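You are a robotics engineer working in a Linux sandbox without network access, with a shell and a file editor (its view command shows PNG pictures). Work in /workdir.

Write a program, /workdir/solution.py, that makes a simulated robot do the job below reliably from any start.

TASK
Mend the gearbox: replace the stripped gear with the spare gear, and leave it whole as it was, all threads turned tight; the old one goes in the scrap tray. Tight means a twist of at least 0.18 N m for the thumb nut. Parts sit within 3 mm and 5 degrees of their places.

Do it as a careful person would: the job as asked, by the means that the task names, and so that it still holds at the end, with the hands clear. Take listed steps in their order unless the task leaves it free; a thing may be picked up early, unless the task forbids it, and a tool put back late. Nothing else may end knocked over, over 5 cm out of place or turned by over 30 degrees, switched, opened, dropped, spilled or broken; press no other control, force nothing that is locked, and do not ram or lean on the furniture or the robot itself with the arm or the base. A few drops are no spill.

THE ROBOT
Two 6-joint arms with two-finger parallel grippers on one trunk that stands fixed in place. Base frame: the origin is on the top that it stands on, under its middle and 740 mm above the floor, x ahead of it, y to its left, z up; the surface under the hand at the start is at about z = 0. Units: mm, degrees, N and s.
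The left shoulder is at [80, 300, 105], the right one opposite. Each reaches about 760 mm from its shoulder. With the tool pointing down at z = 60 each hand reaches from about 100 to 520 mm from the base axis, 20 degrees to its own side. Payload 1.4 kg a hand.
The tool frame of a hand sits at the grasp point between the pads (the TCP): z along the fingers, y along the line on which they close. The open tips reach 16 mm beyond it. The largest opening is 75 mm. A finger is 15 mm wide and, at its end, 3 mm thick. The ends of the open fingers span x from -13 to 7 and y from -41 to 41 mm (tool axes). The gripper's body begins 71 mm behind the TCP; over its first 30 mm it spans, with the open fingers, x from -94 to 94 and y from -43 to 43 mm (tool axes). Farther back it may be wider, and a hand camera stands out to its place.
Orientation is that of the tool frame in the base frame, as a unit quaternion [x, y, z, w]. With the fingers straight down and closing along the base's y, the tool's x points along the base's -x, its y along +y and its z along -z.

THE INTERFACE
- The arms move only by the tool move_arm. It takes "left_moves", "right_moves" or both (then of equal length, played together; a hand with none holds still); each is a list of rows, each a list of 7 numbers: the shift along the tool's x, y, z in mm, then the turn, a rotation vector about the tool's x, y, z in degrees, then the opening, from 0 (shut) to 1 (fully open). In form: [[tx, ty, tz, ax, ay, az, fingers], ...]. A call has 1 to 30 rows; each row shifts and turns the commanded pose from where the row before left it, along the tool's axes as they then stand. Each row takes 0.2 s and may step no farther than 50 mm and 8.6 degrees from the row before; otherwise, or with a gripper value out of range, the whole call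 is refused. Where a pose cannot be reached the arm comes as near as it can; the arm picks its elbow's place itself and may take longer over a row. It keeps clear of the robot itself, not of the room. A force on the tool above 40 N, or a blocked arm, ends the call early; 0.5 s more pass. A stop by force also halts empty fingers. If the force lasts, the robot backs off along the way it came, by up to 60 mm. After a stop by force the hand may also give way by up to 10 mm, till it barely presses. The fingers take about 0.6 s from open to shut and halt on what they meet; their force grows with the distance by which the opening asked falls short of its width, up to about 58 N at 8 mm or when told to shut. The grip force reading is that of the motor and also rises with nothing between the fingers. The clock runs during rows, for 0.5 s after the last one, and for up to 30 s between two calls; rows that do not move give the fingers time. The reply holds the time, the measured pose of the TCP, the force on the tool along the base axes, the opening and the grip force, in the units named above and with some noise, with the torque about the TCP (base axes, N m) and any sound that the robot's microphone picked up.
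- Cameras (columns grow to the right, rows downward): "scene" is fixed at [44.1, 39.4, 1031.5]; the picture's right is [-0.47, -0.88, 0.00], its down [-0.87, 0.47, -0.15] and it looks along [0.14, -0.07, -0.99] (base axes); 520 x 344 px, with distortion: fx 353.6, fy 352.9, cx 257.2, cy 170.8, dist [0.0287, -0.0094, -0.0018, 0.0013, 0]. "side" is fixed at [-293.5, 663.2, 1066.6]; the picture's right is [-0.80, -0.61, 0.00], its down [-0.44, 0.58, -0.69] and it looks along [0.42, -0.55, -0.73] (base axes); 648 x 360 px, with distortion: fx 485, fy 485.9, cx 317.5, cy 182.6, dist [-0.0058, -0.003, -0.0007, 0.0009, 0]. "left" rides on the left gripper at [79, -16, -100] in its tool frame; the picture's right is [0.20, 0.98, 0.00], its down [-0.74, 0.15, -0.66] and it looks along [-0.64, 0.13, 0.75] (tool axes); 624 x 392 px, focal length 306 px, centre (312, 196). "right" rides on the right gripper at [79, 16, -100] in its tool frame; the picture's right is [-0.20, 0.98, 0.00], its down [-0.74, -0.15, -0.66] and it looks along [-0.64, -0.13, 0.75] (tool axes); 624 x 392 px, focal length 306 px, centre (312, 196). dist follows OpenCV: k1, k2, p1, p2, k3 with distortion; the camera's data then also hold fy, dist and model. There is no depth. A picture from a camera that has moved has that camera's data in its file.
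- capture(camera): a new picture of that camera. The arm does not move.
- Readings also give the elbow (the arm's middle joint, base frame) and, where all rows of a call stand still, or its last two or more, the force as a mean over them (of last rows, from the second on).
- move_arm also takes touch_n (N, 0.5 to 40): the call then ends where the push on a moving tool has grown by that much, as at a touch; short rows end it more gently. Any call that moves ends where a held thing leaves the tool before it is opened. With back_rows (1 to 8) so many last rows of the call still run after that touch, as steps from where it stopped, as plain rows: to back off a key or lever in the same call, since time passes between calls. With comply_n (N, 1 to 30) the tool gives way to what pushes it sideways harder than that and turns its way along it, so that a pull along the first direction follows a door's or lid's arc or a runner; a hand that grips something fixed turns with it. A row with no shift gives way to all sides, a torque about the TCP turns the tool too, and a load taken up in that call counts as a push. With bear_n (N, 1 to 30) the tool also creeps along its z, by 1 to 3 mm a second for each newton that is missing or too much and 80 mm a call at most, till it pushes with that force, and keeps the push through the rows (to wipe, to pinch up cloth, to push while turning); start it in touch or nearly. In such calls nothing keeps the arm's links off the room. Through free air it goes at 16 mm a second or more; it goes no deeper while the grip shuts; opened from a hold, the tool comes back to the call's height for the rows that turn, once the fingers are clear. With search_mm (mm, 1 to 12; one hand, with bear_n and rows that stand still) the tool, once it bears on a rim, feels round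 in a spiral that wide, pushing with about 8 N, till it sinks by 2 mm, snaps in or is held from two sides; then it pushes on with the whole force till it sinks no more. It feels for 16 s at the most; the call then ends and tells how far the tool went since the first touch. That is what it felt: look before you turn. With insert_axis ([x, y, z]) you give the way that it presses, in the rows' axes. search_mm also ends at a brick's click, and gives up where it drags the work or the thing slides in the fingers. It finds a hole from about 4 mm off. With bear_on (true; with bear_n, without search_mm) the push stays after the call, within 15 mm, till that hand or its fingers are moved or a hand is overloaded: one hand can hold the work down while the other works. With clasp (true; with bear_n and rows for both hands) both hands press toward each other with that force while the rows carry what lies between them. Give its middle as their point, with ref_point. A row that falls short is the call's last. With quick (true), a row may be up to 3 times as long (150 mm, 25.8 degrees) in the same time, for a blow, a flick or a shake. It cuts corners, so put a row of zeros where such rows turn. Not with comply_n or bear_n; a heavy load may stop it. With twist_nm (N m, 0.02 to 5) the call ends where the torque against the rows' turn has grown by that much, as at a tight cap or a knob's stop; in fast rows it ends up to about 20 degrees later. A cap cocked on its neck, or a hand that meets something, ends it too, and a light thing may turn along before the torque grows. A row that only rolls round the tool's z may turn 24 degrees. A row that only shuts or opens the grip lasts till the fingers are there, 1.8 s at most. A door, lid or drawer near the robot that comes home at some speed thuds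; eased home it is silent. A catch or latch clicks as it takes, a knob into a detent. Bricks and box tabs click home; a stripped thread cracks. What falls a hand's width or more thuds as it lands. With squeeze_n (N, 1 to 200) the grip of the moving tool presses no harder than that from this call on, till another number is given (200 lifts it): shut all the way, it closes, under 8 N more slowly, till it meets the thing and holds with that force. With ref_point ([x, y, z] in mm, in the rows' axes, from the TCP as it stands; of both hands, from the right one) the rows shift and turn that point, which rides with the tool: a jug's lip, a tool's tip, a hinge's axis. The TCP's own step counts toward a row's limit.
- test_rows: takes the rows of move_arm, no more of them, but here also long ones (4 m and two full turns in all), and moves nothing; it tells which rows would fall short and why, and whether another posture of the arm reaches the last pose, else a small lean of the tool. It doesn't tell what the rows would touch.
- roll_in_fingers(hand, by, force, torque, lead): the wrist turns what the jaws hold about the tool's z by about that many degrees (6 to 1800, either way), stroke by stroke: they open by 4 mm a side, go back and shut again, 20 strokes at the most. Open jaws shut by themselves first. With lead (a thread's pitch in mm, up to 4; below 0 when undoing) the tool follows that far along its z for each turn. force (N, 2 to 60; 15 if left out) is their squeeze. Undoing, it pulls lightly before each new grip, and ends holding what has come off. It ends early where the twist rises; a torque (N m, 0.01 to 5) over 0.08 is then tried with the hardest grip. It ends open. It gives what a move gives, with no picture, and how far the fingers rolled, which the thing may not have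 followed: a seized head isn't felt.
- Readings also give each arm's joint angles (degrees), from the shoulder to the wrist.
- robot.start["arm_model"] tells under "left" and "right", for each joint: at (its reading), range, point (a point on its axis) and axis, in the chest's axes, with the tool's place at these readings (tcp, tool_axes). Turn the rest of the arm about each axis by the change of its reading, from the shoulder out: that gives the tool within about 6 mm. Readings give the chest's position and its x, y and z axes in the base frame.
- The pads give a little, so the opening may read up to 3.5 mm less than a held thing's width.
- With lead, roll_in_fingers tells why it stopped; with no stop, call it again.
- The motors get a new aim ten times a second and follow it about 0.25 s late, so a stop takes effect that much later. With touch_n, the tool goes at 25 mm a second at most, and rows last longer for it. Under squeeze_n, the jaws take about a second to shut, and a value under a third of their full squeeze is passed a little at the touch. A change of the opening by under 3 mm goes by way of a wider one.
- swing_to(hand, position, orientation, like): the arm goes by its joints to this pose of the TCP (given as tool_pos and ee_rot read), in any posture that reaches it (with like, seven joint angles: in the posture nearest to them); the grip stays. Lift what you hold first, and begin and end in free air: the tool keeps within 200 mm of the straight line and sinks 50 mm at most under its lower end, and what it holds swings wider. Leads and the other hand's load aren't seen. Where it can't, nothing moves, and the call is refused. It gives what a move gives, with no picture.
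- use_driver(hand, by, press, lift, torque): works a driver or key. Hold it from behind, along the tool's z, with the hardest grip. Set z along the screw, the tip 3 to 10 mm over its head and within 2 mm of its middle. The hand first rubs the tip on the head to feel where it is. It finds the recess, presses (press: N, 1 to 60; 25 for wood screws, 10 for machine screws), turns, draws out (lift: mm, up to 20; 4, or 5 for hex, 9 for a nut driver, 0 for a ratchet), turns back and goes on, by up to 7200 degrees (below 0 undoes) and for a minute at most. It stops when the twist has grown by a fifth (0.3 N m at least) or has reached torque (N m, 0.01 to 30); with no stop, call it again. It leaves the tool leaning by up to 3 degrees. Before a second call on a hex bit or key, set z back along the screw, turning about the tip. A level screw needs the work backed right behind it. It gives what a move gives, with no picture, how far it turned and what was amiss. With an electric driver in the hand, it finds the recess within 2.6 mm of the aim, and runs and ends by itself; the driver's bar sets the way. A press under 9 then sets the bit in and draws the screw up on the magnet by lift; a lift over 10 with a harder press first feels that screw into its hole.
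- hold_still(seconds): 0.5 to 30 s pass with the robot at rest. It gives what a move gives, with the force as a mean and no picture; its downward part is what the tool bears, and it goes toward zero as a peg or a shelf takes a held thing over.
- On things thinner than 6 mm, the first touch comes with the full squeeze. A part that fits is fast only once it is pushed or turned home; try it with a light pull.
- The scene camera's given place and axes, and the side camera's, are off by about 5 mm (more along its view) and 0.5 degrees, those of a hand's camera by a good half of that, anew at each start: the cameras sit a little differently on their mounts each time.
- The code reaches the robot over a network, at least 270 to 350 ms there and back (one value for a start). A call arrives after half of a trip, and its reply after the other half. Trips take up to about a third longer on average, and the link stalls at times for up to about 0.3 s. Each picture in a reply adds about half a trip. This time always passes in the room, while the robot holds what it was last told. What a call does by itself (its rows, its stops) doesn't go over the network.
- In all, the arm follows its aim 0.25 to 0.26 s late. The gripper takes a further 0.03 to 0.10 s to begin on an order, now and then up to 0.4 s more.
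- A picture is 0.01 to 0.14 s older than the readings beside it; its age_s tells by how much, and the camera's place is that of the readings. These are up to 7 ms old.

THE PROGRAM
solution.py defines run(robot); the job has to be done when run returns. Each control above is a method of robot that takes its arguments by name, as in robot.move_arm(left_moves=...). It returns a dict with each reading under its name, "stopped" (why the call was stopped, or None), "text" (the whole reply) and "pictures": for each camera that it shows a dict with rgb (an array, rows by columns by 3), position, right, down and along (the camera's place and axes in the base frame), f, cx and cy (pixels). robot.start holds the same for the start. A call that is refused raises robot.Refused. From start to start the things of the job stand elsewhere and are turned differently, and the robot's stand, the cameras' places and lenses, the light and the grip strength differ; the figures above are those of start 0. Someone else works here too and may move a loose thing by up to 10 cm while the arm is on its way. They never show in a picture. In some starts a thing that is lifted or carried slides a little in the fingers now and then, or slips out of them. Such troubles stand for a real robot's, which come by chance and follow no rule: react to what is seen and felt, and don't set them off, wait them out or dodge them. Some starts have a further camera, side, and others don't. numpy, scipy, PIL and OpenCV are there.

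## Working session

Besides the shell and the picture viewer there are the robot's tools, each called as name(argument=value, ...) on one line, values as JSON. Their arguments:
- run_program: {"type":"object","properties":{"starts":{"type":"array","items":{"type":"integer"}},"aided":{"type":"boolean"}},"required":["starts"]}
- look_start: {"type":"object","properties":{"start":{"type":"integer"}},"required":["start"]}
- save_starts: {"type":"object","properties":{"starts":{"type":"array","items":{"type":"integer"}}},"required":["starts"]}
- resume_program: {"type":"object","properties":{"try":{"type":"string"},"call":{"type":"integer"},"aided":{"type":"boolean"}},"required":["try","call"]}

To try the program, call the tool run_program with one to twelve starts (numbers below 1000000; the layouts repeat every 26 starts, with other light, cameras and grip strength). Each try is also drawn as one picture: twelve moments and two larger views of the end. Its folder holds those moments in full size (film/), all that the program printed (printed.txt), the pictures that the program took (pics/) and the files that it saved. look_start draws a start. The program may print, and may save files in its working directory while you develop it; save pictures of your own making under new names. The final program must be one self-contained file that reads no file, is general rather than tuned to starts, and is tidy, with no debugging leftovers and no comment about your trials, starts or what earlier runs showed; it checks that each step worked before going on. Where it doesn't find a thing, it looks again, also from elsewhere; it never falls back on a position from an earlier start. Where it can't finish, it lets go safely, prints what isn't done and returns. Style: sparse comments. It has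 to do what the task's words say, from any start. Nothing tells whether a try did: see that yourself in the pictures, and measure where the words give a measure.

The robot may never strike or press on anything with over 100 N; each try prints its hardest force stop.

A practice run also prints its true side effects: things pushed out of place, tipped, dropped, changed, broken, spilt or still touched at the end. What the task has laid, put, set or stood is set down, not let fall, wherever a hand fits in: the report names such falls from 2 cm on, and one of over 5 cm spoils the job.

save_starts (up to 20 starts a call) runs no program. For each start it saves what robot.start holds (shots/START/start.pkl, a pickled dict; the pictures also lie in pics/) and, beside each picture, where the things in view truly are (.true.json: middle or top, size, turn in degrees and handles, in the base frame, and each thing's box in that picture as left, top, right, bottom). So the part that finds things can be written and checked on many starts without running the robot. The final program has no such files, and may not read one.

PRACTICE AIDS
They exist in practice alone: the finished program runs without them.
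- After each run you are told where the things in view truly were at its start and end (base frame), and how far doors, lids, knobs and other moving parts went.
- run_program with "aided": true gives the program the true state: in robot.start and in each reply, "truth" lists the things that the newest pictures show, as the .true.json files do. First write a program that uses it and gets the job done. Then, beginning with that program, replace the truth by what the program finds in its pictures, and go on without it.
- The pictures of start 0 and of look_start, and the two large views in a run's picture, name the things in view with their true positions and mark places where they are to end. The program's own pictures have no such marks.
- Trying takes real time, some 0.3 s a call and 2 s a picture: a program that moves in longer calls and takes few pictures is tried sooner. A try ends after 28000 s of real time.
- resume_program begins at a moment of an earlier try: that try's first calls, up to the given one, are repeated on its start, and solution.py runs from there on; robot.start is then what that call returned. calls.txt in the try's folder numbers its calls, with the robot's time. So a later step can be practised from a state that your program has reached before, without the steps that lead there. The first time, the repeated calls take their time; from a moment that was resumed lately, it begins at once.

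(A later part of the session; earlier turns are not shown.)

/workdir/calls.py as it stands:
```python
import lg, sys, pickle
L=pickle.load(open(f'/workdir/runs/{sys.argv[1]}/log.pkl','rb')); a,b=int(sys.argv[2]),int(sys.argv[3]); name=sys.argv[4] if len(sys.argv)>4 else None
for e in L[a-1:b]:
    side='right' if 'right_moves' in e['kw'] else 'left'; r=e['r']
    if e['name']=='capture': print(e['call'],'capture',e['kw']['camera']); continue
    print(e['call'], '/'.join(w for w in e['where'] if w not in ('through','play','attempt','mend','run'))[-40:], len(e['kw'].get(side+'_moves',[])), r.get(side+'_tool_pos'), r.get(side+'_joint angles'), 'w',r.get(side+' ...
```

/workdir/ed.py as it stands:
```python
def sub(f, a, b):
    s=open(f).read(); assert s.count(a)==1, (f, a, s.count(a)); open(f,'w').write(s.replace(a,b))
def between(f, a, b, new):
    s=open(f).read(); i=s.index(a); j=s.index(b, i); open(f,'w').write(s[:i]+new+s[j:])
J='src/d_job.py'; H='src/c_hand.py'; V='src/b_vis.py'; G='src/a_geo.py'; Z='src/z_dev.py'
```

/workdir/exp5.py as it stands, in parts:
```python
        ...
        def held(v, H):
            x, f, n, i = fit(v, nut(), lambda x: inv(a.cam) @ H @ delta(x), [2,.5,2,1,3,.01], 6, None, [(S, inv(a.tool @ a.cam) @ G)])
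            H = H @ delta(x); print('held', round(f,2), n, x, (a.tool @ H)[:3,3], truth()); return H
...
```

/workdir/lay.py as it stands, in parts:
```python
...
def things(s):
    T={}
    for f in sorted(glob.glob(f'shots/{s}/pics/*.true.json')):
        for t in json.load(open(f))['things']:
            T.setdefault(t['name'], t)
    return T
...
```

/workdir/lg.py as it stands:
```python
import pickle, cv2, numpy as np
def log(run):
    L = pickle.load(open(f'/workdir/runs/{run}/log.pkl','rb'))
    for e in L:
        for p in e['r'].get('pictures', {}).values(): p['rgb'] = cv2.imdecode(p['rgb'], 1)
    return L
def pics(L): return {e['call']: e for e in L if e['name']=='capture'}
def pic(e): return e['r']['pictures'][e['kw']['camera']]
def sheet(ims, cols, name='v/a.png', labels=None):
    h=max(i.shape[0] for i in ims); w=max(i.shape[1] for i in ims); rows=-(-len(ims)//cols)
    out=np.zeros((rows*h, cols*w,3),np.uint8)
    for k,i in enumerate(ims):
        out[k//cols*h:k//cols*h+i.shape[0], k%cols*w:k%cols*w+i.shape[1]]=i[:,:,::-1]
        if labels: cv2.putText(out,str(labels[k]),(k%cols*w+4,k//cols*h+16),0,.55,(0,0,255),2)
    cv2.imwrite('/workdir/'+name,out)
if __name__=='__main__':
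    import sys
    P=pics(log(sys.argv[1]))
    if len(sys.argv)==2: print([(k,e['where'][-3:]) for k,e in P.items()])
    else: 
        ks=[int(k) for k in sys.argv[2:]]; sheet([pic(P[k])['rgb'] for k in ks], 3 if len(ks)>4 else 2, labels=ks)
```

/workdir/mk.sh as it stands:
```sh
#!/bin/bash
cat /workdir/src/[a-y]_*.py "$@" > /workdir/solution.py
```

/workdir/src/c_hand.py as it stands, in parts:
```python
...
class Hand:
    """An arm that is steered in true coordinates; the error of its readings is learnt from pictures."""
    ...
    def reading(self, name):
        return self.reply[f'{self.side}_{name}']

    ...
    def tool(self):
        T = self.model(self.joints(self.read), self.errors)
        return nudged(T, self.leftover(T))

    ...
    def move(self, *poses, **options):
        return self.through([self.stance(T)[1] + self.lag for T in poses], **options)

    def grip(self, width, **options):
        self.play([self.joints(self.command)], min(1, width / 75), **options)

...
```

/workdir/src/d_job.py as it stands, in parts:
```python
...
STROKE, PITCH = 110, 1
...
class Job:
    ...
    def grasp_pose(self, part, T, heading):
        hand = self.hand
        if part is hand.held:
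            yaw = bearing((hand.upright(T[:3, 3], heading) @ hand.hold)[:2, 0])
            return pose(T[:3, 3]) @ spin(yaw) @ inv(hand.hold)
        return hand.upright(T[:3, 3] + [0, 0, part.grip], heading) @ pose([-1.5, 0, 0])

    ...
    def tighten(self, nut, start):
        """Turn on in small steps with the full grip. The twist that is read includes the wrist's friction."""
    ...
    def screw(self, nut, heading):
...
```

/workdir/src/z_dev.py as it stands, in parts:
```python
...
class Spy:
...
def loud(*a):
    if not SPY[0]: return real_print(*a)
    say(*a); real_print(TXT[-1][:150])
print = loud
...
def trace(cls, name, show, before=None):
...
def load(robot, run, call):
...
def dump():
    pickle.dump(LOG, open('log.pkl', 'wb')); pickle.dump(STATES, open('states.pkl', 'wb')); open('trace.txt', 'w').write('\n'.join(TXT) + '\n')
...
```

```bash
cd /workdir && python3 - <<'EOF'
import pickle
for run,a,b in (('017_start44',394,408),('017_start44',495,505),('017_start51',373,382),('017_start55',429,438)):
    L=pickle.load(open(f'runs/{run}/log.pkl','rb')); print(run)
    for e in L[a-1:b]:
        if e['name']=='capture': print(e['call'],'capture',[(t['centre'],t['yaw']) for t in e['r'].get('truth',[]) if 'nut' in t['name']]); continue
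        side='right' if 'right_moves' in e['kw'] else 'left'; r=e['r']
        print(e['call'], e['where'][-4:-1][0], r[side+'_joint angles'][-1], r[side+'_width'], r[side+'_grasp_force'], r[side+'_wrist_torque'], [(t['centre'],t['yaw']) for t in r.get('truth',[]) if 'nut' in t['name']])
EOF
```

```text
017_start44
394 stroke 104.3 40.8 0.0 [0.08, 0.04, -0.08] [([256.0, 310.0, 7.0], 168.0), ([298.0, 114.0, 92.0], -134.0)]
395 close_round 104.8 24.2 41.4 [0.05, 0.03, -0.01] [([256.0, 310.0, 7.0], 168.0), ([298.0, 114.0, 92.0], -134.0)]
396 stroke -9.5 23.8 39.4 [-0.04, 0.2, -0.17] [([256.0, 310.0, 7.0], 168.0), ([298.0, 114.0, 91.0], 106.0)]
397 screw -9.4 23.7 59.7 [0.05, 0.07, -0.13] [([256.0, 310.0, 7.0], 168.0), ([298.0, 114.0, 91.0], 106.0)]
398 tighten -9.5 23.7 58.5 [0.01, 0.11, 0.01] [([256.0, 310.0, 7.0], 168.0), ([298.0, 114.0, 91.0], 106.0)]
399 tighten -9.8 23.7 58.9 [0.1, -0.04, 0.18] [([256.0, 310.0, 7.0], 168.0), ([298.0, 114.0, 91.0], 106.0)]
400 tighten -11.0 23.7 58.8 [-0.05, -0.17, 0.34] [([256.0, 310.0, 7.0], 168.0), ([298.0, 114.0, 91.0], 105.0)]
401 tighten -12.3 23.7 59.4 [0.11, -0.26, 0.34] [([256.0, 310.0, 7.0], 168.0), ([298.0, 114.0, 91.0], 103.0)]
402 tighten -14.1 23.7 59.3 [0.19, -0.31, 0.33] [([256.0, 310.0, 7.0], 168.0), ([298.0, 114.0, 91.0], 101.0)]
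403 tighten -15.5 23.7 58.8 [-0.03, -0.09, 0.35] [([256.0, 310.0, 7.0], 168.0), ([298.0, 114.0, 91.0], 100.0)]
404 tighten -17.1 23.7 58.4 [0.0, -0.05, 0.37] [([256.0, 310.0, 7.0], 168.0), ([298.0, 114.0, 91.0], 98.0)]
405 tighten -18.8 23.6 58.6 [-0.09, -0.06, 0.37] [([256.0, 310.0, 7.0], 168.0), ([298.0, 114.0, 91.0], 97.0)]
406 tighten -20.7 23.6 58.1 [0.03, -0.16, 0.34] [([256.0, 310.0, 7.0], 168.0), ([298.0, 114.0, 91.0], 97.0)]
407 screw -20.5 23.6 57.9 [-0.09, 0.11, -0.17] [([256.0, 310.0, 7.0], 168.0), ([298.0, 114.0, 91.0], 97.0)]
408 leave_seated -19.6 39.7 0.0 [0.0, 0.01, -0.07] [([256.0, 310.0, 7.0], 168.0), ([298.0, 114.0, 91.0], 97.0)]
017_start44
495 settle 105.7 41.0 0.0 [-0.03, 0.02, -0.01] [([400.0, 216.0, 92.0], -134.0), ([298.0, 114.0, 91.0], 97.0)]
496 close_round 105.7 23.7 41.4 [-0.01, -0.28, 0.01] [([400.0, 216.0, 92.0], -134.0), ([298.0, 114.0, 91.0], 97.0)]
497 stroke -12.2 23.9 39.6 [-0.05, 0.1, -0.22] [([400.0, 216.0, 91.0], 104.0), ([298.0, 114.0, 91.0], 97.0)]
498 screw -12.1 23.3 59.0 [-0.01, -0.03, -0.14] [([400.0, 216.0, 91.0], 105.0), ([298.0, 114.0, 91.0], 97.0)]
499 tighten -12.6 23.3 59.3 [0.08, -0.31, 0.19] [([400.0, 216.0, 91.0], 104.0), ([298.0, 114.0, 91.0], 97.0)]
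500 tighten -13.5 23.3 59.2 [0.24, -0.31, 0.28] [([400.0, 216.0, 91.0], 104.0), ([298.0, 114.0, 91.0], 97.0)]
501 tighten -15.1 23.3 59.4 [0.22, -0.28, 0.32] [([400.0, 216.0, 91.0], 102.0), ([298.0, 114.0, 91.0], 97.0)]
502 tighten -16.5 23.3 59.5 [0.14, -0.13, 0.37] [([400.0, 216.0, 91.0], 100.0), ([298.0, 114.0, 91.0], 97.0)]
503 tighten -18.1 23.3 59.3 [0.24, -0.32, 0.47] [([400.0, 216.0, 91.0], 99.0), ([298.0, 114.0, 91.0], 97.0)]
504 screw -18.0 23.3 59.9 [0.0, -0.03, -0.03] [([400.0, 216.0, 91.0], 99.0), ([298.0, 114.0, 91.0], 97.0)]
505 leave_seated -18.2 39.8 0.1 [-0.02, 0.04, 0.05] [([400.0, 216.0, 91.0], 99.0), ([298.0, 114.0, 91.0], 97.0)]
017_start51
373 stroke -105.7 40.8 0.1 [-0.04, 0.01, -0.08] [([299.0, -334.0, 7.0], -171.0), ([381.0, -197.0, 92.0], -41.0)]
374 close_round -105.9 23.7 41.1 [0.09, 0.05, 0.01] [([299.0, -334.0, 7.0], -171.0), ([381.0, -197.0, 92.0], -40.0)]
375 stroke -12.2 23.4 39.9 [0.05, -0.03, -0.15] [([299.0, -334.0, 7.0], -171.0), ([381.0, -197.0, 91.0], -136.0)]
376 screw -12.2 23.7 58.3 [0.06, -0.06, -0.12] [([299.0, -334.0, 7.0], -171.0), ([381.0, -197.0, 91.0], -136.0)]
377 tighten -12.1 23.7 58.2 [-0.19, -0.1, 0.09] [([299.0, -334.0, 7.0], -171.0), ([381.0, -197.0, 91.0], -136.0)]
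378 tighten -11.7 23.7 58.3 [0.17, 0.04, 0.34] [([299.0, -334.0, 7.0], -171.0), ([381.0, -197.0, 91.0], -136.0)]
379 tighten -10.8 23.7 58.3 [0.14, 0.24, 0.38] [([299.0, -334.0, 7.0], -171.0), ([381.0, -197.0, 91.0], -137.0)]
380 tighten -9.3 23.7 58.5 [0.26, 0.25, 0.41] [([299.0, -334.0, 7.0], -171.0), ([381.0, -197.0, 91.0], -139.0)]
381 screw -9.5 23.7 58.0 [0.0, -0.05, -0.1] [([299.0, -334.0, 7.0], -171.0), ([381.0, -197.0, 91.0], -139.0)]
382 leave_seated -9.4 40.6 0.1 [0.05, -0.04, -0.06] [([299.0, -334.0, 7.0], -171.0), ([381.0, -197.0, 91.0], -139.0)]
017_start55
429 settle 100.1 41.2 0.1 [0.04, 0.04, -0.02] [([358.0, 379.0, 7.0], 178.0), ([298.0, 114.0, 92.0], -153.0)]
430 close_round 100.5 23.7 42.1 [0.16, 0.22, -0.04] [([358.0, 379.0, 7.0], 178.0), ([298.0, 114.0, 92.0], -153.0)]
431 stroke -11.8 23.4 41.4 [-0.12, 0.15, -0.18] [([358.0, 379.0, 7.0], 178.0), ([298.0, 114.0, 91.0], 82.0)]
432 screw -11.8 23.4 52.4 [0.05, 0.02, -0.15] [([358.0, 379.0, 7.0], 178.0), ([298.0, 114.0, 91.0], 83.0)]
433 tighten -11.9 23.4 52.7 [-0.09, 0.05, -0.01] [([358.0, 379.0, 7.0], 178.0), ([298.0, 114.0, 91.0], 83.0)]
434 tighten -12.1 23.4 52.5 [-0.02, -0.19, 0.16] [([358.0, 379.0, 7.0], 178.0), ([298.0, 114.0, 91.0], 82.0)]
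435 tighten -12.7 23.4 52.6 [-0.07, -0.1, 0.32] [([358.0, 379.0, 7.0], 178.0), ([298.0, 114.0, 91.0], 82.0)]
436 tighten -14.1 23.4 52.1 [0.08, -0.15, 0.35] [([358.0, 379.0, 7.0], 178.0), ([298.0, 114.0, 91.0], 81.0)]
437 tighten -15.6 23.4 51.8 [0.05, -0.09, 0.41] [([358.0, 379.0, 7.0], 178.0), ([298.0, 114.0, 91.0], 79.0)]
438 screw -15.3 23.4 52.6 [-0.06, 0.19, -0.12] [([358.0, 379.0, 7.0], 178.0), ([298.0, 114.0, 91.0], 79.0)]
```

```bash
cd /workdir && cat > src/zz_t.py <<'EOF'


def run(robot):
    robot = SPY[0] = Spy(robot)
    side = 'left'
    def yaw(): return [(t['centre'][2], t['yaw']) for t in robot.truth if 'nut' in t['name'] and t['centre'][2] > 50]
    def step(a, n=1):
        r = robot.move_arm(**{side + '_moves': [[0, 0, 0, 0, 0, a, 0]] * n}, squeeze_n=200)
        real_print(f"{r[side + '_joint angles'][-1]:.1f}/{r[side + '_wrist_torque'][2]:.2f}/{yaw()[0][1]:.0f}", r['stopped'] or '', *[l for l in r['text'].split('\n') if 'sound' in l or 'crack' in l], end=' | ')
        return r
    for i in range(34): step(5)
    real_print()
    for i in range(24): step(-5)
    dump()
EOF
./mk.sh src/z_dev.py src/zz_t.py; sed -n 393,397p runs/017_start44/calls.txt | cut -c1-200
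```

```text
393 702.5 s move_arm
394 705.9 s move_arm
395 707.6 s move_arm
396 710.9 s move_arm
397 712.0 s move_arm
```

resume_program(try="017_start44", call=395, aided=true)

```text
start 44: the program ran to its end; ended at 763 s after 58 calls; force stops 0; side effects: sd nut2 is still touched; picture: runs/018_start44/film.png
truly, at the start (base frame, mm): motor pinion middle [380.0, 196.0, 61.0], turned -135.0 degrees; output gear middle [329.0, 146.0, 66.0], turned -135.0 degrees; spare gear middle [245.0, 4.0, 14.0], turned 32.0 degrees; bearing plate middle [349.0, 165.0, 87.0], turned -135.0 degrees; thumb nut middle [400.0, 216.0, 92.0], turned -135.0 degrees; thumb nut middle [298.0, 114.0, 92.0], turned -135.0 degrees; stripped gear middle [356.0, 172.0, 66.0], turned -135.0 degrees; scrap top [449.0, 378.0, 4.0], turned -98.0 degrees; scrap tray middle [449.0, 378.0, 14.0], turned -98.0 degrees; box of circlips middle [362.0, -345.0, 37.0], turned -137.0 degrees; gearbox leaflet middle [513.0, -3.0, 133.0], turned -137.0 degrees; box of motor brushes middle [273.0, -446.0, 37.0], turned -132.0 degrees
truly, at the end (base frame, mm): motor pinion middle [380.0, 196.0, 61.0], turned -142.0 degrees; output gear middle [329.0, 146.0, 66.0], turned -134.0 degrees; spare gear middle [356.0, 172.0, 66.0], turned -13.0 degrees; bearing plate middle [349.0, 165.0, 87.0], turned -135.0 degrees; thumb nut middle [255.0, 310.0, 7.0], turned 167.0 degrees; thumb nut middle [298.0, 114.0, 92.0], turned -175.0 degrees; stripped gear middle [450.0, 379.0, 18.0], turned -80.0 degrees; scrap top [449.0, 378.0, 4.0], turned -98.0 degrees; box of motor brushes middle [273.0, -446.0, 37.0], turned -132.0 degrees; gearbox leaflet middle [512.0, -3.0, 133.0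], turned -137.0 degrees; box of circlips middle [362.0, -345.0, 37.0], turned -137.0 degrees; scrap tray middle [449.0, 378.0, 14.0], turned -98.0 degrees
100.4/0.04/-137  | 95.0/0.06/-142  | 89.9/0.09/-147  | 85.1/0.07/-152  | 80.3/0.09/-157  | 75.5/0.09/-162  | 70.8/0.06/-167  | 66.0/0.06/-172  | 61.7/0.11/-176  | 56.3/0.06/178  | 52.0/0.08/173  | 47.6/0.07/168  | 43.2/0.13/163  | 38.6/0.07/158  | 34.1/0.08/153  | 29.7/0.13/148  | 25.4/0.09/143  | 20.8/0.11/138  | 16.6/0.10/133  | 12.2/0.05/128  | 8.0/0.08/124  | 3.7/0.12/119  | -0.6/0.11/114  | -4.4/0.15/109  | -8.4/0.24/105  | -12.4/0.30/100  | -16.2/0.53/96  | -20.2/0.46/92  | -24.7/0.57/90  | -29.5/0.44/89  | -33.3/0.46/88  | -37.2/0.59/84  | -41.0/0.77/81  | -45.6/0.72/78  | 
-45.5/-0.04/77  | -43.5/-0.29/78  | -40.0/-0.45/78  | -36.3/-0.59/81  | -31.6/-0.52/86  | -26.4/-0.44/92  | -21.6/-0.34/97  | -16.6/-0.28/103  | -11.9/-0.11/108  | -7.1/-0.19/114  | -2.4/-0.11/119  | 1.9/-0.08/124  | 6.7/-0.09/130  | 10.9/-0.11/135  | 15.6/-0.08/140  | 19.7/-0.09/145  | 24.3/-0.09/150  | 28.4/-0.10/155  | 32.9/-0.09/160  | 37.6/-0.12/165  | 42.0/-0.09/170  | 46.3/-0.05/175  | 51.3/-0.10/-179  | 55.7/-0.08/-175  |
```

```bash
cd /workdir && sed -i 's/    for i in range(34): step(5)/    step(5, 20)\n    for i in range(30): step(5)/; s/for i in range(24): step(-5)/for i in range(20): step(-5)/' src/zz_t.py && ./mk.sh src/z_dev.py src/zz_t.py
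```

```text
(no output)
```

resume_program(try="017_start44", call=395, aided=true)

```text
start 44: the program ran to its end; ended at 759 s after 51 calls; force stops 0; side effects: sd nut2 is still touched; picture: runs/019_start44/film.png
truly, at the start (base frame, mm): motor pinion middle [380.0, 196.0, 61.0], turned -135.0 degrees; output gear middle [329.0, 146.0, 66.0], turned -135.0 degrees; spare gear middle [245.0, 4.0, 14.0], turned 32.0 degrees; bearing plate middle [349.0, 165.0, 87.0], turned -135.0 degrees; thumb nut middle [400.0, 216.0, 92.0], turned -135.0 degrees; thumb nut middle [298.0, 114.0, 92.0], turned -135.0 degrees; stripped gear middle [356.0, 172.0, 66.0], turned -135.0 degrees; scrap top [449.0, 378.0, 4.0], turned -98.0 degrees; scrap tray middle [449.0, 378.0, 14.0], turned -98.0 degrees; box of circlips middle [362.0, -345.0, 37.0], turned -137.0 degrees; gearbox leaflet middle [513.0, -3.0, 133.0], turned -137.0 degrees; box of motor brushes middle [273.0, -446.0, 37.0], turned -132.0 degrees
truly, at the end (base frame, mm): output gear middle [329.0, 146.0, 66.0], turned -134.0 degrees; spare gear middle [356.0, 172.0, 66.0], turned -13.0 degrees; bearing plate middle [349.0, 165.0, 87.0], turned -135.0 degrees; thumb nut middle [255.0, 310.0, 7.0], turned 167.0 degrees; thumb nut middle [298.0, 114.0, 92.0], turned 154.0 degrees; stripped gear middle [450.0, 379.0, 18.0], turned -80.0 degrees; scrap top [449.0, 378.0, 4.0], turned -98.0 degrees; box of motor brushes middle [273.0, -446.0, 37.0], turned -132.0 degrees; gearbox leaflet middle [512.0, -3.0, 133.0], turned -137.0 degrees; box of circlips middle [362.0, -345.0, 37.0], turned -137.0 degrees; scrap tray middle [449.0, 378.0, 14.0], turned -98.0 degrees
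12.3/0.12/128  | 8.1/0.09/123  | 3.7/0.12/119  | -0.5/0.07/114  | -4.4/0.32/109  | -8.6/0.37/105  | -12.2/0.41/101  | -16.4/0.45/96  | -20.4/0.51/92  | -24.5/0.62/89  | -29.7/0.44/88  | -33.3/0.60/88  | -37.2/0.59/84  | -41.3/0.71/81  | -45.4/0.79/77  | -49.4/0.96/74  | -54.1/1.04/71  | -59.8/0.78/70  | -64.7/0.64/70  | -70.7/0.54/69  | -76.0/0.35/69  | -79.6/0.72/69  | -83.5/0.96/69  | -88.2/0.83/68  | -94.0/0.88/68  | -100.3/0.70/68  | -106.9/0.36/67  | -111.4/0.43/67  | -113.5/0.70/67  | [30 736s]   !! ['left hand out of reach, approached as far as the arm can: row 1 (row 1: joint 6 at its end (1 is at the shoulder); short by 1.0 mm an
-113.8/0.66/67  | [31 737s]   !! ['left hand out of reach, approached as far as the arm can: row 1 (row 1: joint 6 at its end (1 is at the shoulder); short by 2.0 mm an
-114.0/0.59/67  | 
-112.4/-0.11/67  | -109.3/-0.26/67  | -105.9/-0.59/67  | -101.5/-0.67/70  | -96.2/-0.69/74  | -90.8/-0.64/80  | -85.6/-0.55/85  | -80.3/-0.51/90  | -75.1/-0.39/95  | -69.9/-0.32/101  | -64.5/-0.29/106  | -59.6/-0.17/112  | -54.7/-0.13/117  | -49.9/-0.13/123  | -45.0/-0.12/128  | -40.7/-0.08/133  | -36.1/-0.10/138  | -31.4/-0.08/144  | -27.1/-0.09/149  | -22.7/-0.08/154  |
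```

```bash
cd /workdir && cat > e3.py <<'EOF'
from ed import *
between(J, "    def tighten(self", "    def screw(", '''    def tighten(self, nut, start):
        """Turn on in small steps with the full grip. The twist that is read includes the wrist's friction."""
        hand, twists = self.hand, np.zeros(0)
        hand.grip(0, squeeze_n=200)
        for heading in np.arange(start - 3, max(start - 52, -STROKE - 5), -3):
            hand.move(self.grasp_pose(nut, nut.pose, heading))
            twists = np.r_[twists, hand.reading('wrist_torque')[2]]
            if twists[-1] > .7 or (twists > .3).sum() > 6 and (twists > .45).sum() > 1:
                return True
        return False

''')
EOF
python3 e3.py; ./mk.sh src/z_dev.py; grep -H -E "slipped|no longer|left the tool|not recog|sticks|no grip|not down|does not" runs/01[3-7]*/trace.txt | cut -c1-200
```

```text
runs/014_start1/trace.txt:[12 30s] Stopped: the right arm does not reach [ 294. -111.  145.]. Not done: take off a thumb nut, take off a thumb nut, lift off the bearing plate, scrap the stripped gear,
runs/014_start11/trace.txt:[12 31s] Stopped: the right arm does not reach [ 316. -189.  145.]. Not done: take off a thumb nut, take off a thumb nut, lift off the bearing plate, scrap the stripped gear
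runs/014_start17/trace.txt:[14 34s] Stopped: the right arm does not reach [ 299. -186.  145.]. Not done: take off a thumb nut, take off a thumb nut, lift off the bearing plate, scrap the stripped gear
runs/014_start19/trace.txt:[12 30s] Stopped: the right arm does not reach [ 333. -185.  145.]. Not done: take off a thumb nut, take off a thumb nut, lift off the bearing plate, scrap the stripped gear
runs/014_start2/trace.txt:[255 474s] the spare gear is not down on its seat; trying again
runs/014_start22/trace.txt:[235 448s] the spare gear is not down on its seat; trying again
runs/014_start24/trace.txt:[12 30s] Stopped: the right arm does not reach [283. -40. 145.]. Not done: take off a thumb nut, take off a thumb nut, lift off the bearing plate, scrap the stripped gear, f
runs/014_start4/trace.txt:[12 31s] Stopped: the right arm does not reach [237. -91. 145.]. Not done: take off a thumb nut, take off a thumb nut, lift off the bearing plate, scrap the stripped gear, fi
runs/014_start5/trace.txt:[302 522s] the spare gear is not down on its seat; trying again
runs/014_start7/trace.txt:[12 31s] Stopped: the right arm does not reach [283. -33. 145.]. Not done: take off a thumb nut, take off a thumb nut, lift off the bearing plate, scrap the stripped gear, fi
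runs/014_start8/trace.txt:[12 32s] Stopped: the right arm does not reach [335. -34. 145.]. Not done: take off a thumb nut, take off a thumb nut, lift off the bearing plate, scrap the stripped gear, fi
runs/014_start9/trace.txt:[262 479s] the spare gear is not down on its seat; trying again
runs/015_start0/trace.txt:[322 535s]   !! ['stopped in row 8 (right hand): the held thing left the tool; the commanded pose is now the measured one']
runs/015_start0/trace.txt:[322 535s] the thumb nut slipped out of the fingers; trying again
runs/015_start0/trace.txt:[349 578s]   !! ['stopped in row 8 (right hand): the held thing left the tool; the commanded pose is now the measured one']
runs/015_start0/trace.txt:[349 578s] the thumb nut slipped out of the fingers; trying again
runs/015_start0/trace.txt:[373 617s]   !! ['stopped in row 8 (right hand): the held thing left the tool; the commanded pose is now the measured one']
runs/015_start0/trace.txt:[373 617s] the thumb nut slipped out of the fingers; trying again
runs/015_start0/trace.txt:[397 657s]   !! ['stopped in row 6 (right hand): the held thing left the tool; the commanded pose is now the measured one']
runs/015_start0/trace.txt:[397 657s] the thumb nut slipped out of the fingers; trying again
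runs/015_start1/trace.txt:[340 594s]   !! ['stopped in row 6 (right hand): the held thing left the tool; the commanded pose is now the measured one']
runs/015_start1/trace.txt:[340 594s] the thumb nut slipped out of the fingers; trying again
runs/015_start1/trace.txt:[349 614s]   !! ['stopped in row 7 (right hand): the held thing left the tool; the commanded pose is now the measured one']
runs/015_start1/trace.txt:[349 614s] the thumb nut slipped out of the fingers; trying again
runs/015_start1/trace.txt:[359 633s]   !! ['stopped in row 8 (right hand): the held thing left the tool; the commanded pose is now the measured one']
runs/015_start1/trace.txt:[359 633s] the thumb nut slipped out of the fingers; trying again
runs/015_start1/trace.txt:[369 652s]   !! ['stopped in row 9 (right hand): the held thing left the tool; the commanded pose is now the measured one']
runs/015_start1/trace.txt:[369 652s] the thumb nut slipped out of the fingers; trying again
runs/015_start1/trace.txt:[380 672s]   !! ['stopped in row 7 (right hand): the held thing left the tool; the commanded pose is now the measured one']
runs/015_start1/trace.txt:[380 672s] the thumb nut slipped out of the fingers; giving up
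runs/015_start12/trace.txt:[313 549s]   !! ['stopped in row 8 (right hand): the held thing left the tool; the commanded pose is now the measured one']
runs/015_start12/trace.txt:[313 549s] the thumb nut slipped out of the fingers; trying again
runs/015_start12/trace.txt:[339 591s]   !! ['stopped in row 6 (right hand): the held thing left the tool; the commanded pose is now the measured one']
runs/015_start12/trace.txt:[339 591s] the thumb nut slipped out of the fingers; trying again
runs/015_start12/trace.txt:[349 609s]   !! ['stopped in row 9 (right hand): the held thing left the tool; the commanded pose is now the measured one']
runs/015_start12/trace.txt:[349 609s] the thumb nut slipped out of the fingers; trying again
runs/015_start12/trace.txt:[358 625s]   !! ['stopped in row 8 (right hand): the held thing left the tool; the commanded pose is now the measured one']
runs/015_start12/trace.txt:[358 625s] the thumb nut slipped out of the fingers; trying again
runs/015_start12/trace.txt:[368 642s]   !! ['stopped in row 9 (right hand): the held thing left the tool; the commanded pose is now the measured one']
runs/015_start12/trace.txt:[368 642s] the thumb nut slipped out of the fingers; giving up
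runs/015_start19/trace.txt:[201 398s] the spare gear is no longer where it was seen; trying again
runs/015_start20/trace.txt:[300 545s]   !! ['stopped in row 9 (right hand): the held thing left the tool; the commanded pose is now the measured one']
runs/015_start20/trace.txt:[300 545s] the thumb nut slipped out of the fingers; trying again
runs/015_start20/trace.txt:[328 593s]   !! ['stopped in row 7 (right hand): the held thing left the tool; the commanded pose is now the measured one']
runs/015_start20/trace.txt:[328 593s] the thumb nut slipped out of the fingers; trying again
runs/015_start20/trace.txt:[447 815s]   !! ['stopped in row 9 (right hand): the held thing left the tool; the commanded pose is now the measured one']
runs/015_start20/trace.txt:[447 815s] the thumb nut slipped out of the fingers; trying again
runs/015_start20/trace.txt:[458 836s]   !! ['stopped in row 9 (right hand): the held thing left the tool; the commanded pose is now the measured one']
runs/015_start20/trace.txt:[458 836s] the thumb nut slipped out of the fingers; trying again
runs/015_start20/trace.txt:[467 852s]   !! ['stopped in row 9 (right hand): the held thing left the tool; the commanded pose is now the measured one']
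runs/015_start20/trace.txt:[467 852s] the thumb nut slipped out of the fingers; trying again
runs/015_start20/trace.txt:[493 896s]   !! ['stopped in row 8 (right hand): the held thing left the tool; the commanded pose is now the measured one']
runs/015_start20/trace.txt:[493 896s] the thumb nut slipped out of the fingers; trying again
runs/015_start20/trace.txt:[519 941s]   !! ['stopped in row 9 (right hand): the held thing left the tool; the commanded pose is now the measured one']
runs/015_start20/trace.txt:[519 941s] the thumb nut slipped out of the fingers; giving up
runs/015_start22/trace.txt:[349 599s]   !! ['stopped in row 8 (left hand): the held thing left the tool; the commanded pose is now the measured one']
runs/015_start22/trace.txt:[349 599s] the thumb nut slipped out of the fingers; trying again
runs/015_start22/trace.txt:[359 620s]   !! ['stopped in row 8 (left hand): the held thing left the tool; the commanded pose is now the measured one']
runs/015_start22/trace.txt:[359 620s] the thumb nut slipped out of the fingers; trying again
runs/015_start22/trace.txt:[384 660s]   !! ['stopped in row 8 (left hand): the held thing left the tool; the commanded pose is now the measured one']
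runs/015_start22/trace.txt:[384 660s] the thumb nut slipped out of the fingers; trying again
runs/015_start22/trace.txt:[409 702s]   !! ['stopped in row 6 (left hand): the held thing left the tool; the commanded pose is now the measured one']
runs/015_start22/trace.txt:[409 702s] the thumb nut slipped out of the fingers; trying again
runs/015_start22/trace.txt:[418 719s]   !! ['stopped in row 7 (left hand): the held thing left the tool; the commanded pose is now the measured one']
runs/015_start22/trace.txt:[418 719s] the thumb nut slipped out of the fingers; giving up
runs/015_start23/trace.txt:[214 420s] the spare gear is no longer where it was seen; trying again
runs/015_start23/trace.txt:[365 624s]   !! ['stopped in row 8 (right hand): the held thing left the tool; the commanded pose is now the measured one']
runs/015_start23/trace.txt:[365 624s] the thumb nut slipped out of the fingers; trying again
runs/015_start23/trace.txt:[492 847s]   !! ['stopped in row 8 (right hand): the held thing left the tool; the commanded pose is now the measured one']
runs/015_start23/trace.txt:[492 847s] the thumb nut slipped out of the fingers; trying again
runs/015_start23/trace.txt:[502 866s]   !! ['stopped in row 8 (right hand): the held thing left the tool; the commanded pose is now the measured one']
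runs/015_start23/trace.txt:[502 866s] the thumb nut slipped out of the fingers; trying again
runs/015_start3/trace.txt:[406 695s]   !! ['stopped in row 8 (left hand): the held thing left the tool; the commanded pose is now the measured one']
runs/015_start3/trace.txt:[406 695s] the thumb nut slipped out of the fingers; trying again
runs/015_start3/trace.txt:[431 737s]   !! ['stopped in row 8 (left hand): the held thing left the tool; the commanded pose is now the measured one']
runs/015_start3/trace.txt:[431 737s] the thumb nut slipped out of the fingers; trying again
runs/015_start3/trace.txt:[460 784s]   !! ['stopped in row 8 (left hand): the held thing left the tool; the commanded pose is now the measured one']
runs/015_start3/trace.txt:[460 784s] the thumb nut slipped out of the fingers; trying again
runs/015_start3/trace.txt:[484 825s]   !! ['stopped in row 8 (left hand): the held thing left the tool; the commanded pose is now the measured one']
runs/015_start3/trace.txt:[484 825s] the thumb nut slipped out of the fingers; trying again
runs/015_start3/trace.txt:[507 865s]   !! ['stopped in row 7 (left hand): the held thing left the tool; the commanded pose is now the measured one']
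runs/015_start3/trace.txt:[507 865s] the thumb nut slipped out of the fingers; giving up
runs/015_start4/trace.txt:[223 433s] the spare gear is no longer where it was seen; trying again
runs/015_start4/trace.txt:[251 473s] the spare gear is no longer where it was seen; trying again
runs/015_start4/trace.txt:[372 643s]   !! ['stopped in row 9 (right hand): the held thing left the tool; the commanded pose is now the measured one']
runs/015_start4/trace.txt:[372 643s] the thumb nut slipped out of the fingers; trying again
runs/015_start4/trace.txt:[381 663s]   !! ['stopped in row 12 (right hand): the held thing left the tool; the commanded pose is now the measured one']
runs/015_start4/trace.txt:[381 663s] the thumb nut slipped out of the fingers; trying again
runs/015_start4/trace.txt:[406 706s]   !! ['stopped in row 9 (right hand): the held thing left the tool; the commanded pose is now the measured one']
runs/015_start4/trace.txt:[406 706s] the thumb nut slipped out of the fingers; trying again
runs/015_start4/trace.txt:[415 724s]   !! ['stopped in row 7 (right hand): the held thing left the tool; the commanded pose is now the measured one']
runs/015_start4/trace.txt:[415 724s] the thumb nut slipped out of the fingers; trying again
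runs/015_start4/trace.txt:[425 740s]   !! ['stopped in row 10 (right hand): the held thing left the tool; the commanded pose is now the measured one']
runs/015_start4/trace.txt:[425 740s] the thumb nut slipped out of the fingers; giving up
runs/015_start7/trace.txt:[343 586s]   !! ['stopped in row 10 (right hand): the held thing left the tool; the commanded pose is now the measured one']
runs/015_start7/trace.txt:[343 586s] the thumb nut slipped out of the fingers; trying again
runs/015_start7/trace.txt:[371 633s]   !! ['stopped in row 8 (right hand): the held thing left the tool; the commanded pose is now the measured one']
runs/015_start7/trace.txt:[371 633s] the thumb nut slipped out of the fingers; trying again
runs/015_start7/trace.txt:[395 674s]   !! ['stopped in row 6 (right hand): the held thing left the tool; the commanded pose is now the measured one']
runs/015_start7/trace.txt:[395 674s] the thumb nut slipped out of the fingers; trying again
runs/015_start7/trace.txt:[404 690s]   !! ['stopped in row 7 (right hand): the held thing left the tool; the commanded pose is now the measured one']
runs/015_start7/trace.txt:[404 690s] the thumb nut slipped out of the fingers; trying again
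runs/015_start7/trace.txt:[421 719s] no grip on the thumb nut; giving up
runs/015_start8/trace.txt:[267 480s]   !! ['stopped in row 10 (right hand): the held thing left the tool; the commanded pose is now the measured one']
runs/015_start8/trace.txt:[267 480s] the bearing plate slipped out of the fingers; trying again
runs/015_start8/trace.txt:[280 499s] the bearing plate is no longer where it was seen; trying again
runs/015_start8/trace.txt:[352 594s]   !! ['stopped in row 8 (right hand): the held thing left the tool; the commanded pose is now the measured one']
runs/015_start8/trace.txt:[352 594s] the thumb nut slipped out of the fingers; trying again
runs/015_start8/trace.txt:[377 635s]   !! ['stopped in row 6 (right hand): the held thing left the tool; the commanded pose is now the measured one']
runs/015_start8/trace.txt:[377 635s] the thumb nut slipped out of the fingers; trying again
runs/015_start8/trace.txt:[401 675s]   !! ['stopped in row 8 (right hand): the held thing left the tool; the commanded pose is now the measured one']
runs/015_start8/trace.txt:[401 675s] the thumb nut slipped out of the fingers; trying again
runs/015_start8/trace.txt:[425 716s]   !! ['stopped in row 8 (right hand): the held thing left the tool; the commanded pose is now the measured one']
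runs/015_start8/trace.txt:[425 716s] the thumb nut slipped out of the fingers; trying again
runs/015_start8/trace.txt:[450 757s]   !! ['stopped in row 6 (right hand): the held thing left the tool; the commanded pose is now the measured one']
runs/015_start8/trace.txt:[450 757s] the thumb nut slipped out of the fingers; giving up
runs/016_start37/trace.txt:[280 490s] the bearing plate is no longer where it was seen; trying again
runs/016_start39/trace.txt:[214 424s] the spare gear is no longer where it was seen; trying again
runs/016_start39/trace.txt:[276 512s]   !! ['stopped in row 8 (right hand): the held thing left the tool; the commanded pose is now the measured one']
runs/016_start39/trace.txt:[276 512s] the bearing plate slipped out of the fingers; trying again
runs/016_start4/trace.txt:[212 412s] the scrap tray is no longer where it was seen; trying again
runs/016_start41/trace.txt:[95 195s] no grip on the thumb nut; trying again
runs/016_start8/trace.txt:[504 875s] no grip on the thumb nut; trying again
runs/017_start47/trace.txt:[178 357s]   !! ['stopped in row 1 (left hand): the held thing left the tool; the commanded pose is now the measured one']
runs/017_start47/trace.txt:[178 357s] the bearing plate slipped out of the fingers; trying again
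runs/017_start47/trace.txt:[217 418s] the spare gear is no longer where it was seen; trying again
runs/017_start48/trace.txt:[268 486s] the bearing plate is no longer where it was seen; trying again
runs/017_start55/trace.txt:[236 422s] the spare gear is no longer where it was seen; trying again
```

```bash
cd /workdir && python3 calls.py 017_start47 170 182 plate | cut -c1-250; python3 calls.py 016_start39 272 278 plate | cut -c1-250;  python3 calls.py 015_start8 263 268 plate | cut -c1-250; sed -n 60,100p runs/017_start47/trace.txt | cut -c1-200 | grep -n -A14 "remove bearing"
```

```text
170 ule>/remove/pick/take_out/settle/correct 1 [356.4, 171.5, 111.3] [25.2, 20.4, 0.0, 83.5, 75.9, 88.9, -17.1] w 30.3 0.0 [-1.0, 1.2, -0.6] 0.05 ([349.0, 165.0, 87.0], -135.0, 0)
171 ule>/remove/pick/take_out/settle/correct 2 [356.1, 170.7, 101.3] [25.2, 20.2, 0.0, 86.0, 73.4, 88.8, -17.0] w 30.3 0.1 [3.4, -0.9, 0.4] 0.01 ([349.0, 165.0, 87.0], -135.0, 0)
172 capture left
173 dule>/remove/pick/take_out/close_on/grip 1 [355.3, 170.6, 101.3] [25.3, 19.9, 0.0, 86.4, 73.2, 88.8, -17.0] w 16.9 42.3 [-2.5, 1.7, -0.2] -0.03 ([348.0, 165.0, 87.0], -135.0, 0)
174 _code/<module>/remove/pick/take_out/move 8 [355.7, 170.3, 119.9] [25.3, 19.9, 0.0, 82.1, 77.3, 88.7, -16.9] w 16.9 41.8 [0.5, 0.2, -3.5] -0.06 ([349.0, 164.0, 106.0], -135.0, 0)
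175 capture left
176 un_code/<module>/remove/park/travel/move 14 [150.4, 118.6, 56.5] [62.5, -3.8, 0.0, 124.0, 59.3, 88.8, 0.4] w 17.3 0.1 [-1.1, -0.9, 2.6] 0.05 ([143.0, 116.0, 20.0], -155.0, 4)
177 capture left
178 run_code/<module>/remove/park/lower/move 2 [149.9, 118.9, 55.9] [62.6, -3.6, 0.0, 124.0, 59.4, 88.8, 0.4] w 0.6 0.1 [-0.5, 0.7, 0.5] 0.01 ([144.0, 115.0, 7.0], -152.0, 0)
179 _as_main/_run_code/<module>/recover/grip 1 [149.8, 118.8, 55.9] [62.6, -3.6, 0.0, 124.0, 59.3, 88.8, 0.4] w 32.8 0.0 [0.2, 0.5, -0.3] -0.03 ([144.0, 115.0, 7.0], -152.0, 0)
180 _as_main/_run_code/<module>/recover/move 3 [148.8, 118.6, 80.5] [62.8, -4.9, 0.0, 119.4, 65.3, 88.9, 0.5] w 32.8 0.0 [3.6, -2.4, -0.7] -0.07 ([144.0, 115.0, 7.0], -152.0, 0)
181 code/<module>/recover/on_pin/travel/move 13 [351.2, 168.9, 136.7] [25.8, 19.1, 0.0, 79.3, 80.7, 88.6, -16.6] w 74.8 0.1 [1.4, -0.5, 2.3] -0.03 ([144.0, 115.0, 7.0], -152.0, 0)
182 capture left
272 odule>/install/pick/fetch/settle/correct 1 [402.9, -354.9, 19.9] [-9.9, 29.0, 0.0, 92.1, 58.3, 88.7, 1.2] w 31.7 0.5 [-1.8, -1.1, 0.3] -0.02 ([399.0, -365.0, 7.0], -101.0, 0)
273 module>/install/pick/fetch/close_on/grip 1 [402.8, -355.2, 19.8] [-9.9, 29.0, 0.0, 92.1, 58.3, 88.7, 1.2] w 17.0 42.1 [-3.5, 1.5, 1.1] 0.06 ([399.0, -366.0, 7.0], -101.0, 0)
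274 un_code/<module>/install/pick/fetch/move 4 [401.8, -354.4, 36.6] [-9.8, 28.6, 0.0, 89.0, 62.7, 88.6, 1.2] w 17.0 41.5 [-1.1, -0.8, -2.6] 0.03 ([398.0, -365.0, 22.0], -101.0, 1)
275 capture right
276 e/<module>/install/thread_on/travel/move 15 [399.9, -301.2, 139.1] [-1.0, 25.4, 0.0, 70.1, 84.2, 88.1, -1.4] w 0.1 36.8 [-2.4, -0.9, -1.6] 0.01 ([405.0, -349.0, 7.0], -100.0, 0)
277 _as_main/_run_code/<module>/recover/grip 1 [400.4, -302.1, 139.0] [-1.1, 25.4, 0.0, 70.1, 84.1, 88.1, -1.4] w 31.9 0.0 [-0.4, 0.0, 0.1] 0.01 ([405.0, -349.0, 7.0], -100.0, 0)
278 _as_main/_run_code/<module>/recover/move 3 [402.6, -302.1, 158.7] [-1.1, 24.2, 0.0, 67.0, 85.9, 88.1, -1.4] w 31.9 0.1 [-1.6, -0.5, -1.9] 0.01 ([405.0, -349.0, 7.0], -100.0, 0)
263 odule>/install/pick/fetch/settle/correct 1 [397.2, -349.1, 20.9] [-8.5, 30.3, 0.0, 90.5, 61.5, 89.2, -1.0] w 32.5 0.1 [1.4, -0.8, 0.8] 0.0 ([395.0, -360.0, 7.0], -99.0, 0)
264 module>/install/pick/fetch/close_on/grip 1 [397.2, -349.3, 20.7] [-8.6, 30.3, 0.0, 90.6, 61.4, 89.3, -1.0] w 17.1 42.5 [0.6, 0.0, 0.7] 0.0 ([395.0, -362.0, 7.0], -99.0, 0)
265 un_code/<module>/install/pick/fetch/move 4 [396.9, -348.9, 40.1] [-8.5, 29.6, 0.0, 87.1, 66.1, 89.3, -1.0] w 17.1 41.6 [1.1, -0.6, -2.3] 0.05 ([395.0, -362.0, 26.0], -99.0, 0)
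266 capture right
267 e/<module>/install/thread_on/travel/move 15 [401.0, -248.5, 142.4] [6.6, 26.3, 0.0, 68.1, 85.1, 88.6, 10.5] w 0.0 0.1 [1.2, -0.1, 0.7] -0.1 ([406.0, -334.0, 7.0], -105.0, 0)
268 _as_main/_run_code/<module>/recover/grip 1 [400.7, -249.1, 142.1] [6.5, 26.2, 0.0, 68.2, 85.1, 88.6, 10.5] w 32.1 0.2 [1.7, -0.1, 1.2] -0.02 ([406.0, -334.0, 7.0], -105.0, 0)
33:[164 336s] == remove bearing plate
34-[166 340s] sight 0.93 292 [ 0.29  0.21  0.25 -0.    0.21 -0.11]
35-[170 345s] settle 0.74 [ 0.14 -0.22  0.05 -0.07 -0.02 -0.04]
36-[171 347s] settle 0.65 [ 0.1  -0.25  0.09 -0.16 -0.03  0.04]
37-[172 347s] sight 0.90 295 [ 0.04  0.68  0.42 -0.11  0.06  0.02]
38-[172 347s] settle 0.39 [ 0.07 -0.26  0.12 -0.22 -0.04  0.09]
39-[173 349s] close_on bearing plate 16.9 42.3 [ 0.87  0.35 20.96]
40-[175 351s] sight 0.90 118 [-0.88  0.   -0.18 -0.02 -0.18  0.11]
41-[175 351s] measure bearing plate True 0.95 150 [-0.1  -0.69  0.12  0.53 -0.03 -0.11] [352.68 172.79 100.59] tilt 0.9 ([349.0, 164.0, 106.0], -135.0, 0)
```

```bash
cd /workdir && cat > t11.py <<'EOF'
import pickle, glob, sys, numpy as np
for f in sorted(glob.glob(f'runs/{sys.argv[1]}*/log.pkl')):
    L=pickle.load(open(f,'rb')); out=[]
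    for e in L:
        if e['name']!='move_arm': continue
        side='right' if 'right_moves' in e['kw'] else 'left'; r=e['r']; rows=e['kw'][side+'_moves']
        if rows[-1][6]==0 and r[side+'_width']>5 and r[side+'_grasp_force']<33: out.append((e['call'], r[side+'_width'], r[side+'_grasp_force'], e['where'][-6:-3]))
    if out: print(f.split('/')[1], out[:4])
EOF
python3 t11.py 01[5-7] | cut -c1-300; grep -H "measure" runs/01[67]*/trace.txt | python3 -c "
import sys,re,numpy as np
for l in sys.stdin:
    m=re.search(r'measure (.*) (True|False) (\S+) (\d+) \[(.*?)\] \[(.*?)\] tilt (\S+)',l)
    if m and float(m[7])>3.5 and 'tray' not in m[1]: print(l[5:170].rstrip())
" | head -30
```

```text
016_start28 [(317, 24.2, 0.8, ['attempt', 'fasten', 'fetch'])]
017_start47 [(176, 17.3, 0.1, ['remove', 'park', 'travel'])]
```

```bash
cd /workdir && python3 calls.py 016_start28 315 323 nut | cut -c1-280; awk -F'[][ ]' '$2>=315 && $2<=330' runs/016_start28/trace.txt | cut -c1-200
```

```text
315 ode/<module>/fasten/fetch/settle/correct 1 [319.7, 367.0, 16.4] [-14.4, 10.6, 0.0, 117.9, 48.1, 90.0, -0.5] w 40.1 0.2 [2.4, 2.1, 0.1] 0.06 ([254.0, 299.0, 7.0], 163.0, 0) ([318.0, 363.0, 7.0], -158.0, 0)
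316 code/<module>/fasten/fetch/close_on/grip 1 [319.6, 367.1, 16.4] [-14.4, 10.7, 0.0, 117.9, 48.1, 90.1, -0.4] w 24.0 43.4 [1.5, 2.0, 0.7] -0.03 ([254.0, 299.0, 7.0], 163.0, 0) ([317.0, 364.0, 7.0], -157.0, 0)
317 ain/_run_code/<module>/fasten/fetch/move 4 [318.1, 366.1, 37.8] [-14.2, 8.9, 0.0, 114.7, 53.4, 90.1, -0.3] w 24.2 0.8 [-3.7, -0.9, -2.8] -0.03 ([254.0, 299.0, 7.0], 163.0, 0) ([316.0, 362.0, 29.0], -157.0, 1)
318 capture left
319 de/<module>/fasten/thread_on/travel/move 17 [295.2, 102.6, 127.0] [42.1, 13.7, 0.0, 88.3, 74.5, 89.8, -15.3] w 23.6 42.5 [3.7, -2.3, 2.1] 0.03 ([254.0, 299.0, 7.0], 163.0, 0) ([297.0, 113.0, 115.0], 133.0, 0)
320 capture left
321 <module>/fasten/thread_on/settle/correct 1 [295.5, 103.6, 123.4] [42.0, 13.7, 0.0, 89.2, 73.8, 90.1, -15.5] w 23.6 42.5 [3.1, -3.1, 1.9] 0.08 ([254.0, 299.0, 7.0], 163.0, 0) ([297.0, 114.0, 111.0], 133.0, 0)
322 capture left
323 <module>/fasten/thread_on/settle/correct 1 [295.5, 103.8, 120.2] [42.0, 13.7, 0.0, 89.8, 73.2, 90.0, -15.5] w 23.6 42.6 [0.1, -0.7, 0.6] 0.04 ([254.0, 299.0, 7.0], 163.0, 0) ([297.0, 114.0, 108.0], 133.0, 0)
[315 559s] settle 0.58 [ 0.11  0.09  0.1  -0.12  0.1   0.11]
[316 560s] close_on thumb nut 24.0 43.4 [ 1.89 -0.56 17.32]
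[318 562s] measure thumb nut True 0.88 36 [-0.1   1.15 -1.33  0.    0.09 -0.  ] [317.04 361.7   20.17] tilt 0.4 ([316.0, 362.0, 27.0], -156.0, 1)
[320 567s] sight 0.91 327 [ 0.58  0.51  0.26  0.12  0.14 -0.06]
[320 567s] measure thumb nut True 1.00 36 [ 0.02 -0.05 -0.06  0.09 -0.04 -0.  ] [298.57 113.02 108.73] tilt 0.2 ([296.0, 113.0, 115.0], 133.0, 0)
[321 569s] settle 0.69 [ 0.05  0.03  0.12 -0.15  0.12 -0.01]
[322 569s] sight 0.90 317 [-0.23 -0.21  0.34  0.05  0.1   0.02]
[322 569s] measure thumb nut True 0.97 34 [ 0.01  0.    0.    0.07 -0.04 -0.  ] [298.8  113.8  104.81] tilt 0.2 ([297.0, 114.0, 111.0], 133.0, 0)
[323 571s] settle 0.67 [-0.02 -0.06  0.16 -0.22  0.13 -0.12]
[324 571s] sight 0.90 315 [-0.13 -0.13 -0.69 -0.   -0.1   0.02]
[324 571s] measure thumb nut True 0.97 35 [ 0.02  0.03 -0.03  0.08 -0.01  0.  ] [298.76 113.83 102.29] tilt 0.3 ([297.0, 114.0, 108.0], 133.0, 0)
```

```bash
cd /workdir && cat > src/zz_drop.py <<'EOF'


import random
DROPS = dict(armed=None, rows=None, done=set(), chance=1.)
def _close(self, r, p):
    key = (self.things.index(p), DROPS.get('step'))
    if key not in DROPS['done'] and DROPS['armed'] is None and WANT(self, p):
        DROPS['armed'] = (key, random.randint(3, 30))
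trace(Job, 'close_on', _close)
for _n in ('remove', 'scrap', 'install', 'fasten'):
    trace(Job, _n, lambda *a, **k: None, (lambda n: lambda s, *a: DROPS.update(step=n, armed=None))(_n))
_play = Hand.play
def play(self, aims, opening=None, **o):
    if self.held and not self.held.fitted and DROPS['armed'] and len(aims) > 0 and not opening:
        key, k = DROPS['armed']
        if k < len(aims):
            DROPS['armed'] = None; DROPS['done'].add(key)
            aims = list(aims[:k + 4]); aims += [aims[-1]] * (k + 4 - len(aims))
            robot, name, w = self.robot, self.held.name, self.width
            class Once:
                Refused = robot.Refused
                def move_arm(s, **kw):
                    rows = kw[self.side + '_moves']
                    if len(aims) <= 30 or len(rows) < 30:
                        for row in rows[-4:-2]: row[6] = (w + 4) / 75
                    return robot.move_arm(**kw)
            self.robot = Once()
            try: _play(self, aims, opening, **o); self.robot = robot; _play(self, [aims[-1]] * 3)
            finally:
                self.robot = robot; robot.hold_still(seconds=2); robot.capture(camera='scene')
                loud('DROP', name, key[1], self.tool[:3, 3].round(), [(t['centre'], t['tilt']) for t in robot.truth if t['name'] == name])
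            return
        DROPS['armed'] = (key, k - len(aims))
    return _play(self, aims, opening, **o)
Hand.play = play
def WANT(job, part): return True
_run = run
def run(robot):
    random.seed(int(robot.start['pictures']['scene']['rgb'].sum())); _run(robot)
EOF
./mk.sh src/z_dev.py src/zz_drop.py; python3 -c "import solution"
```

```text
(no output)
```

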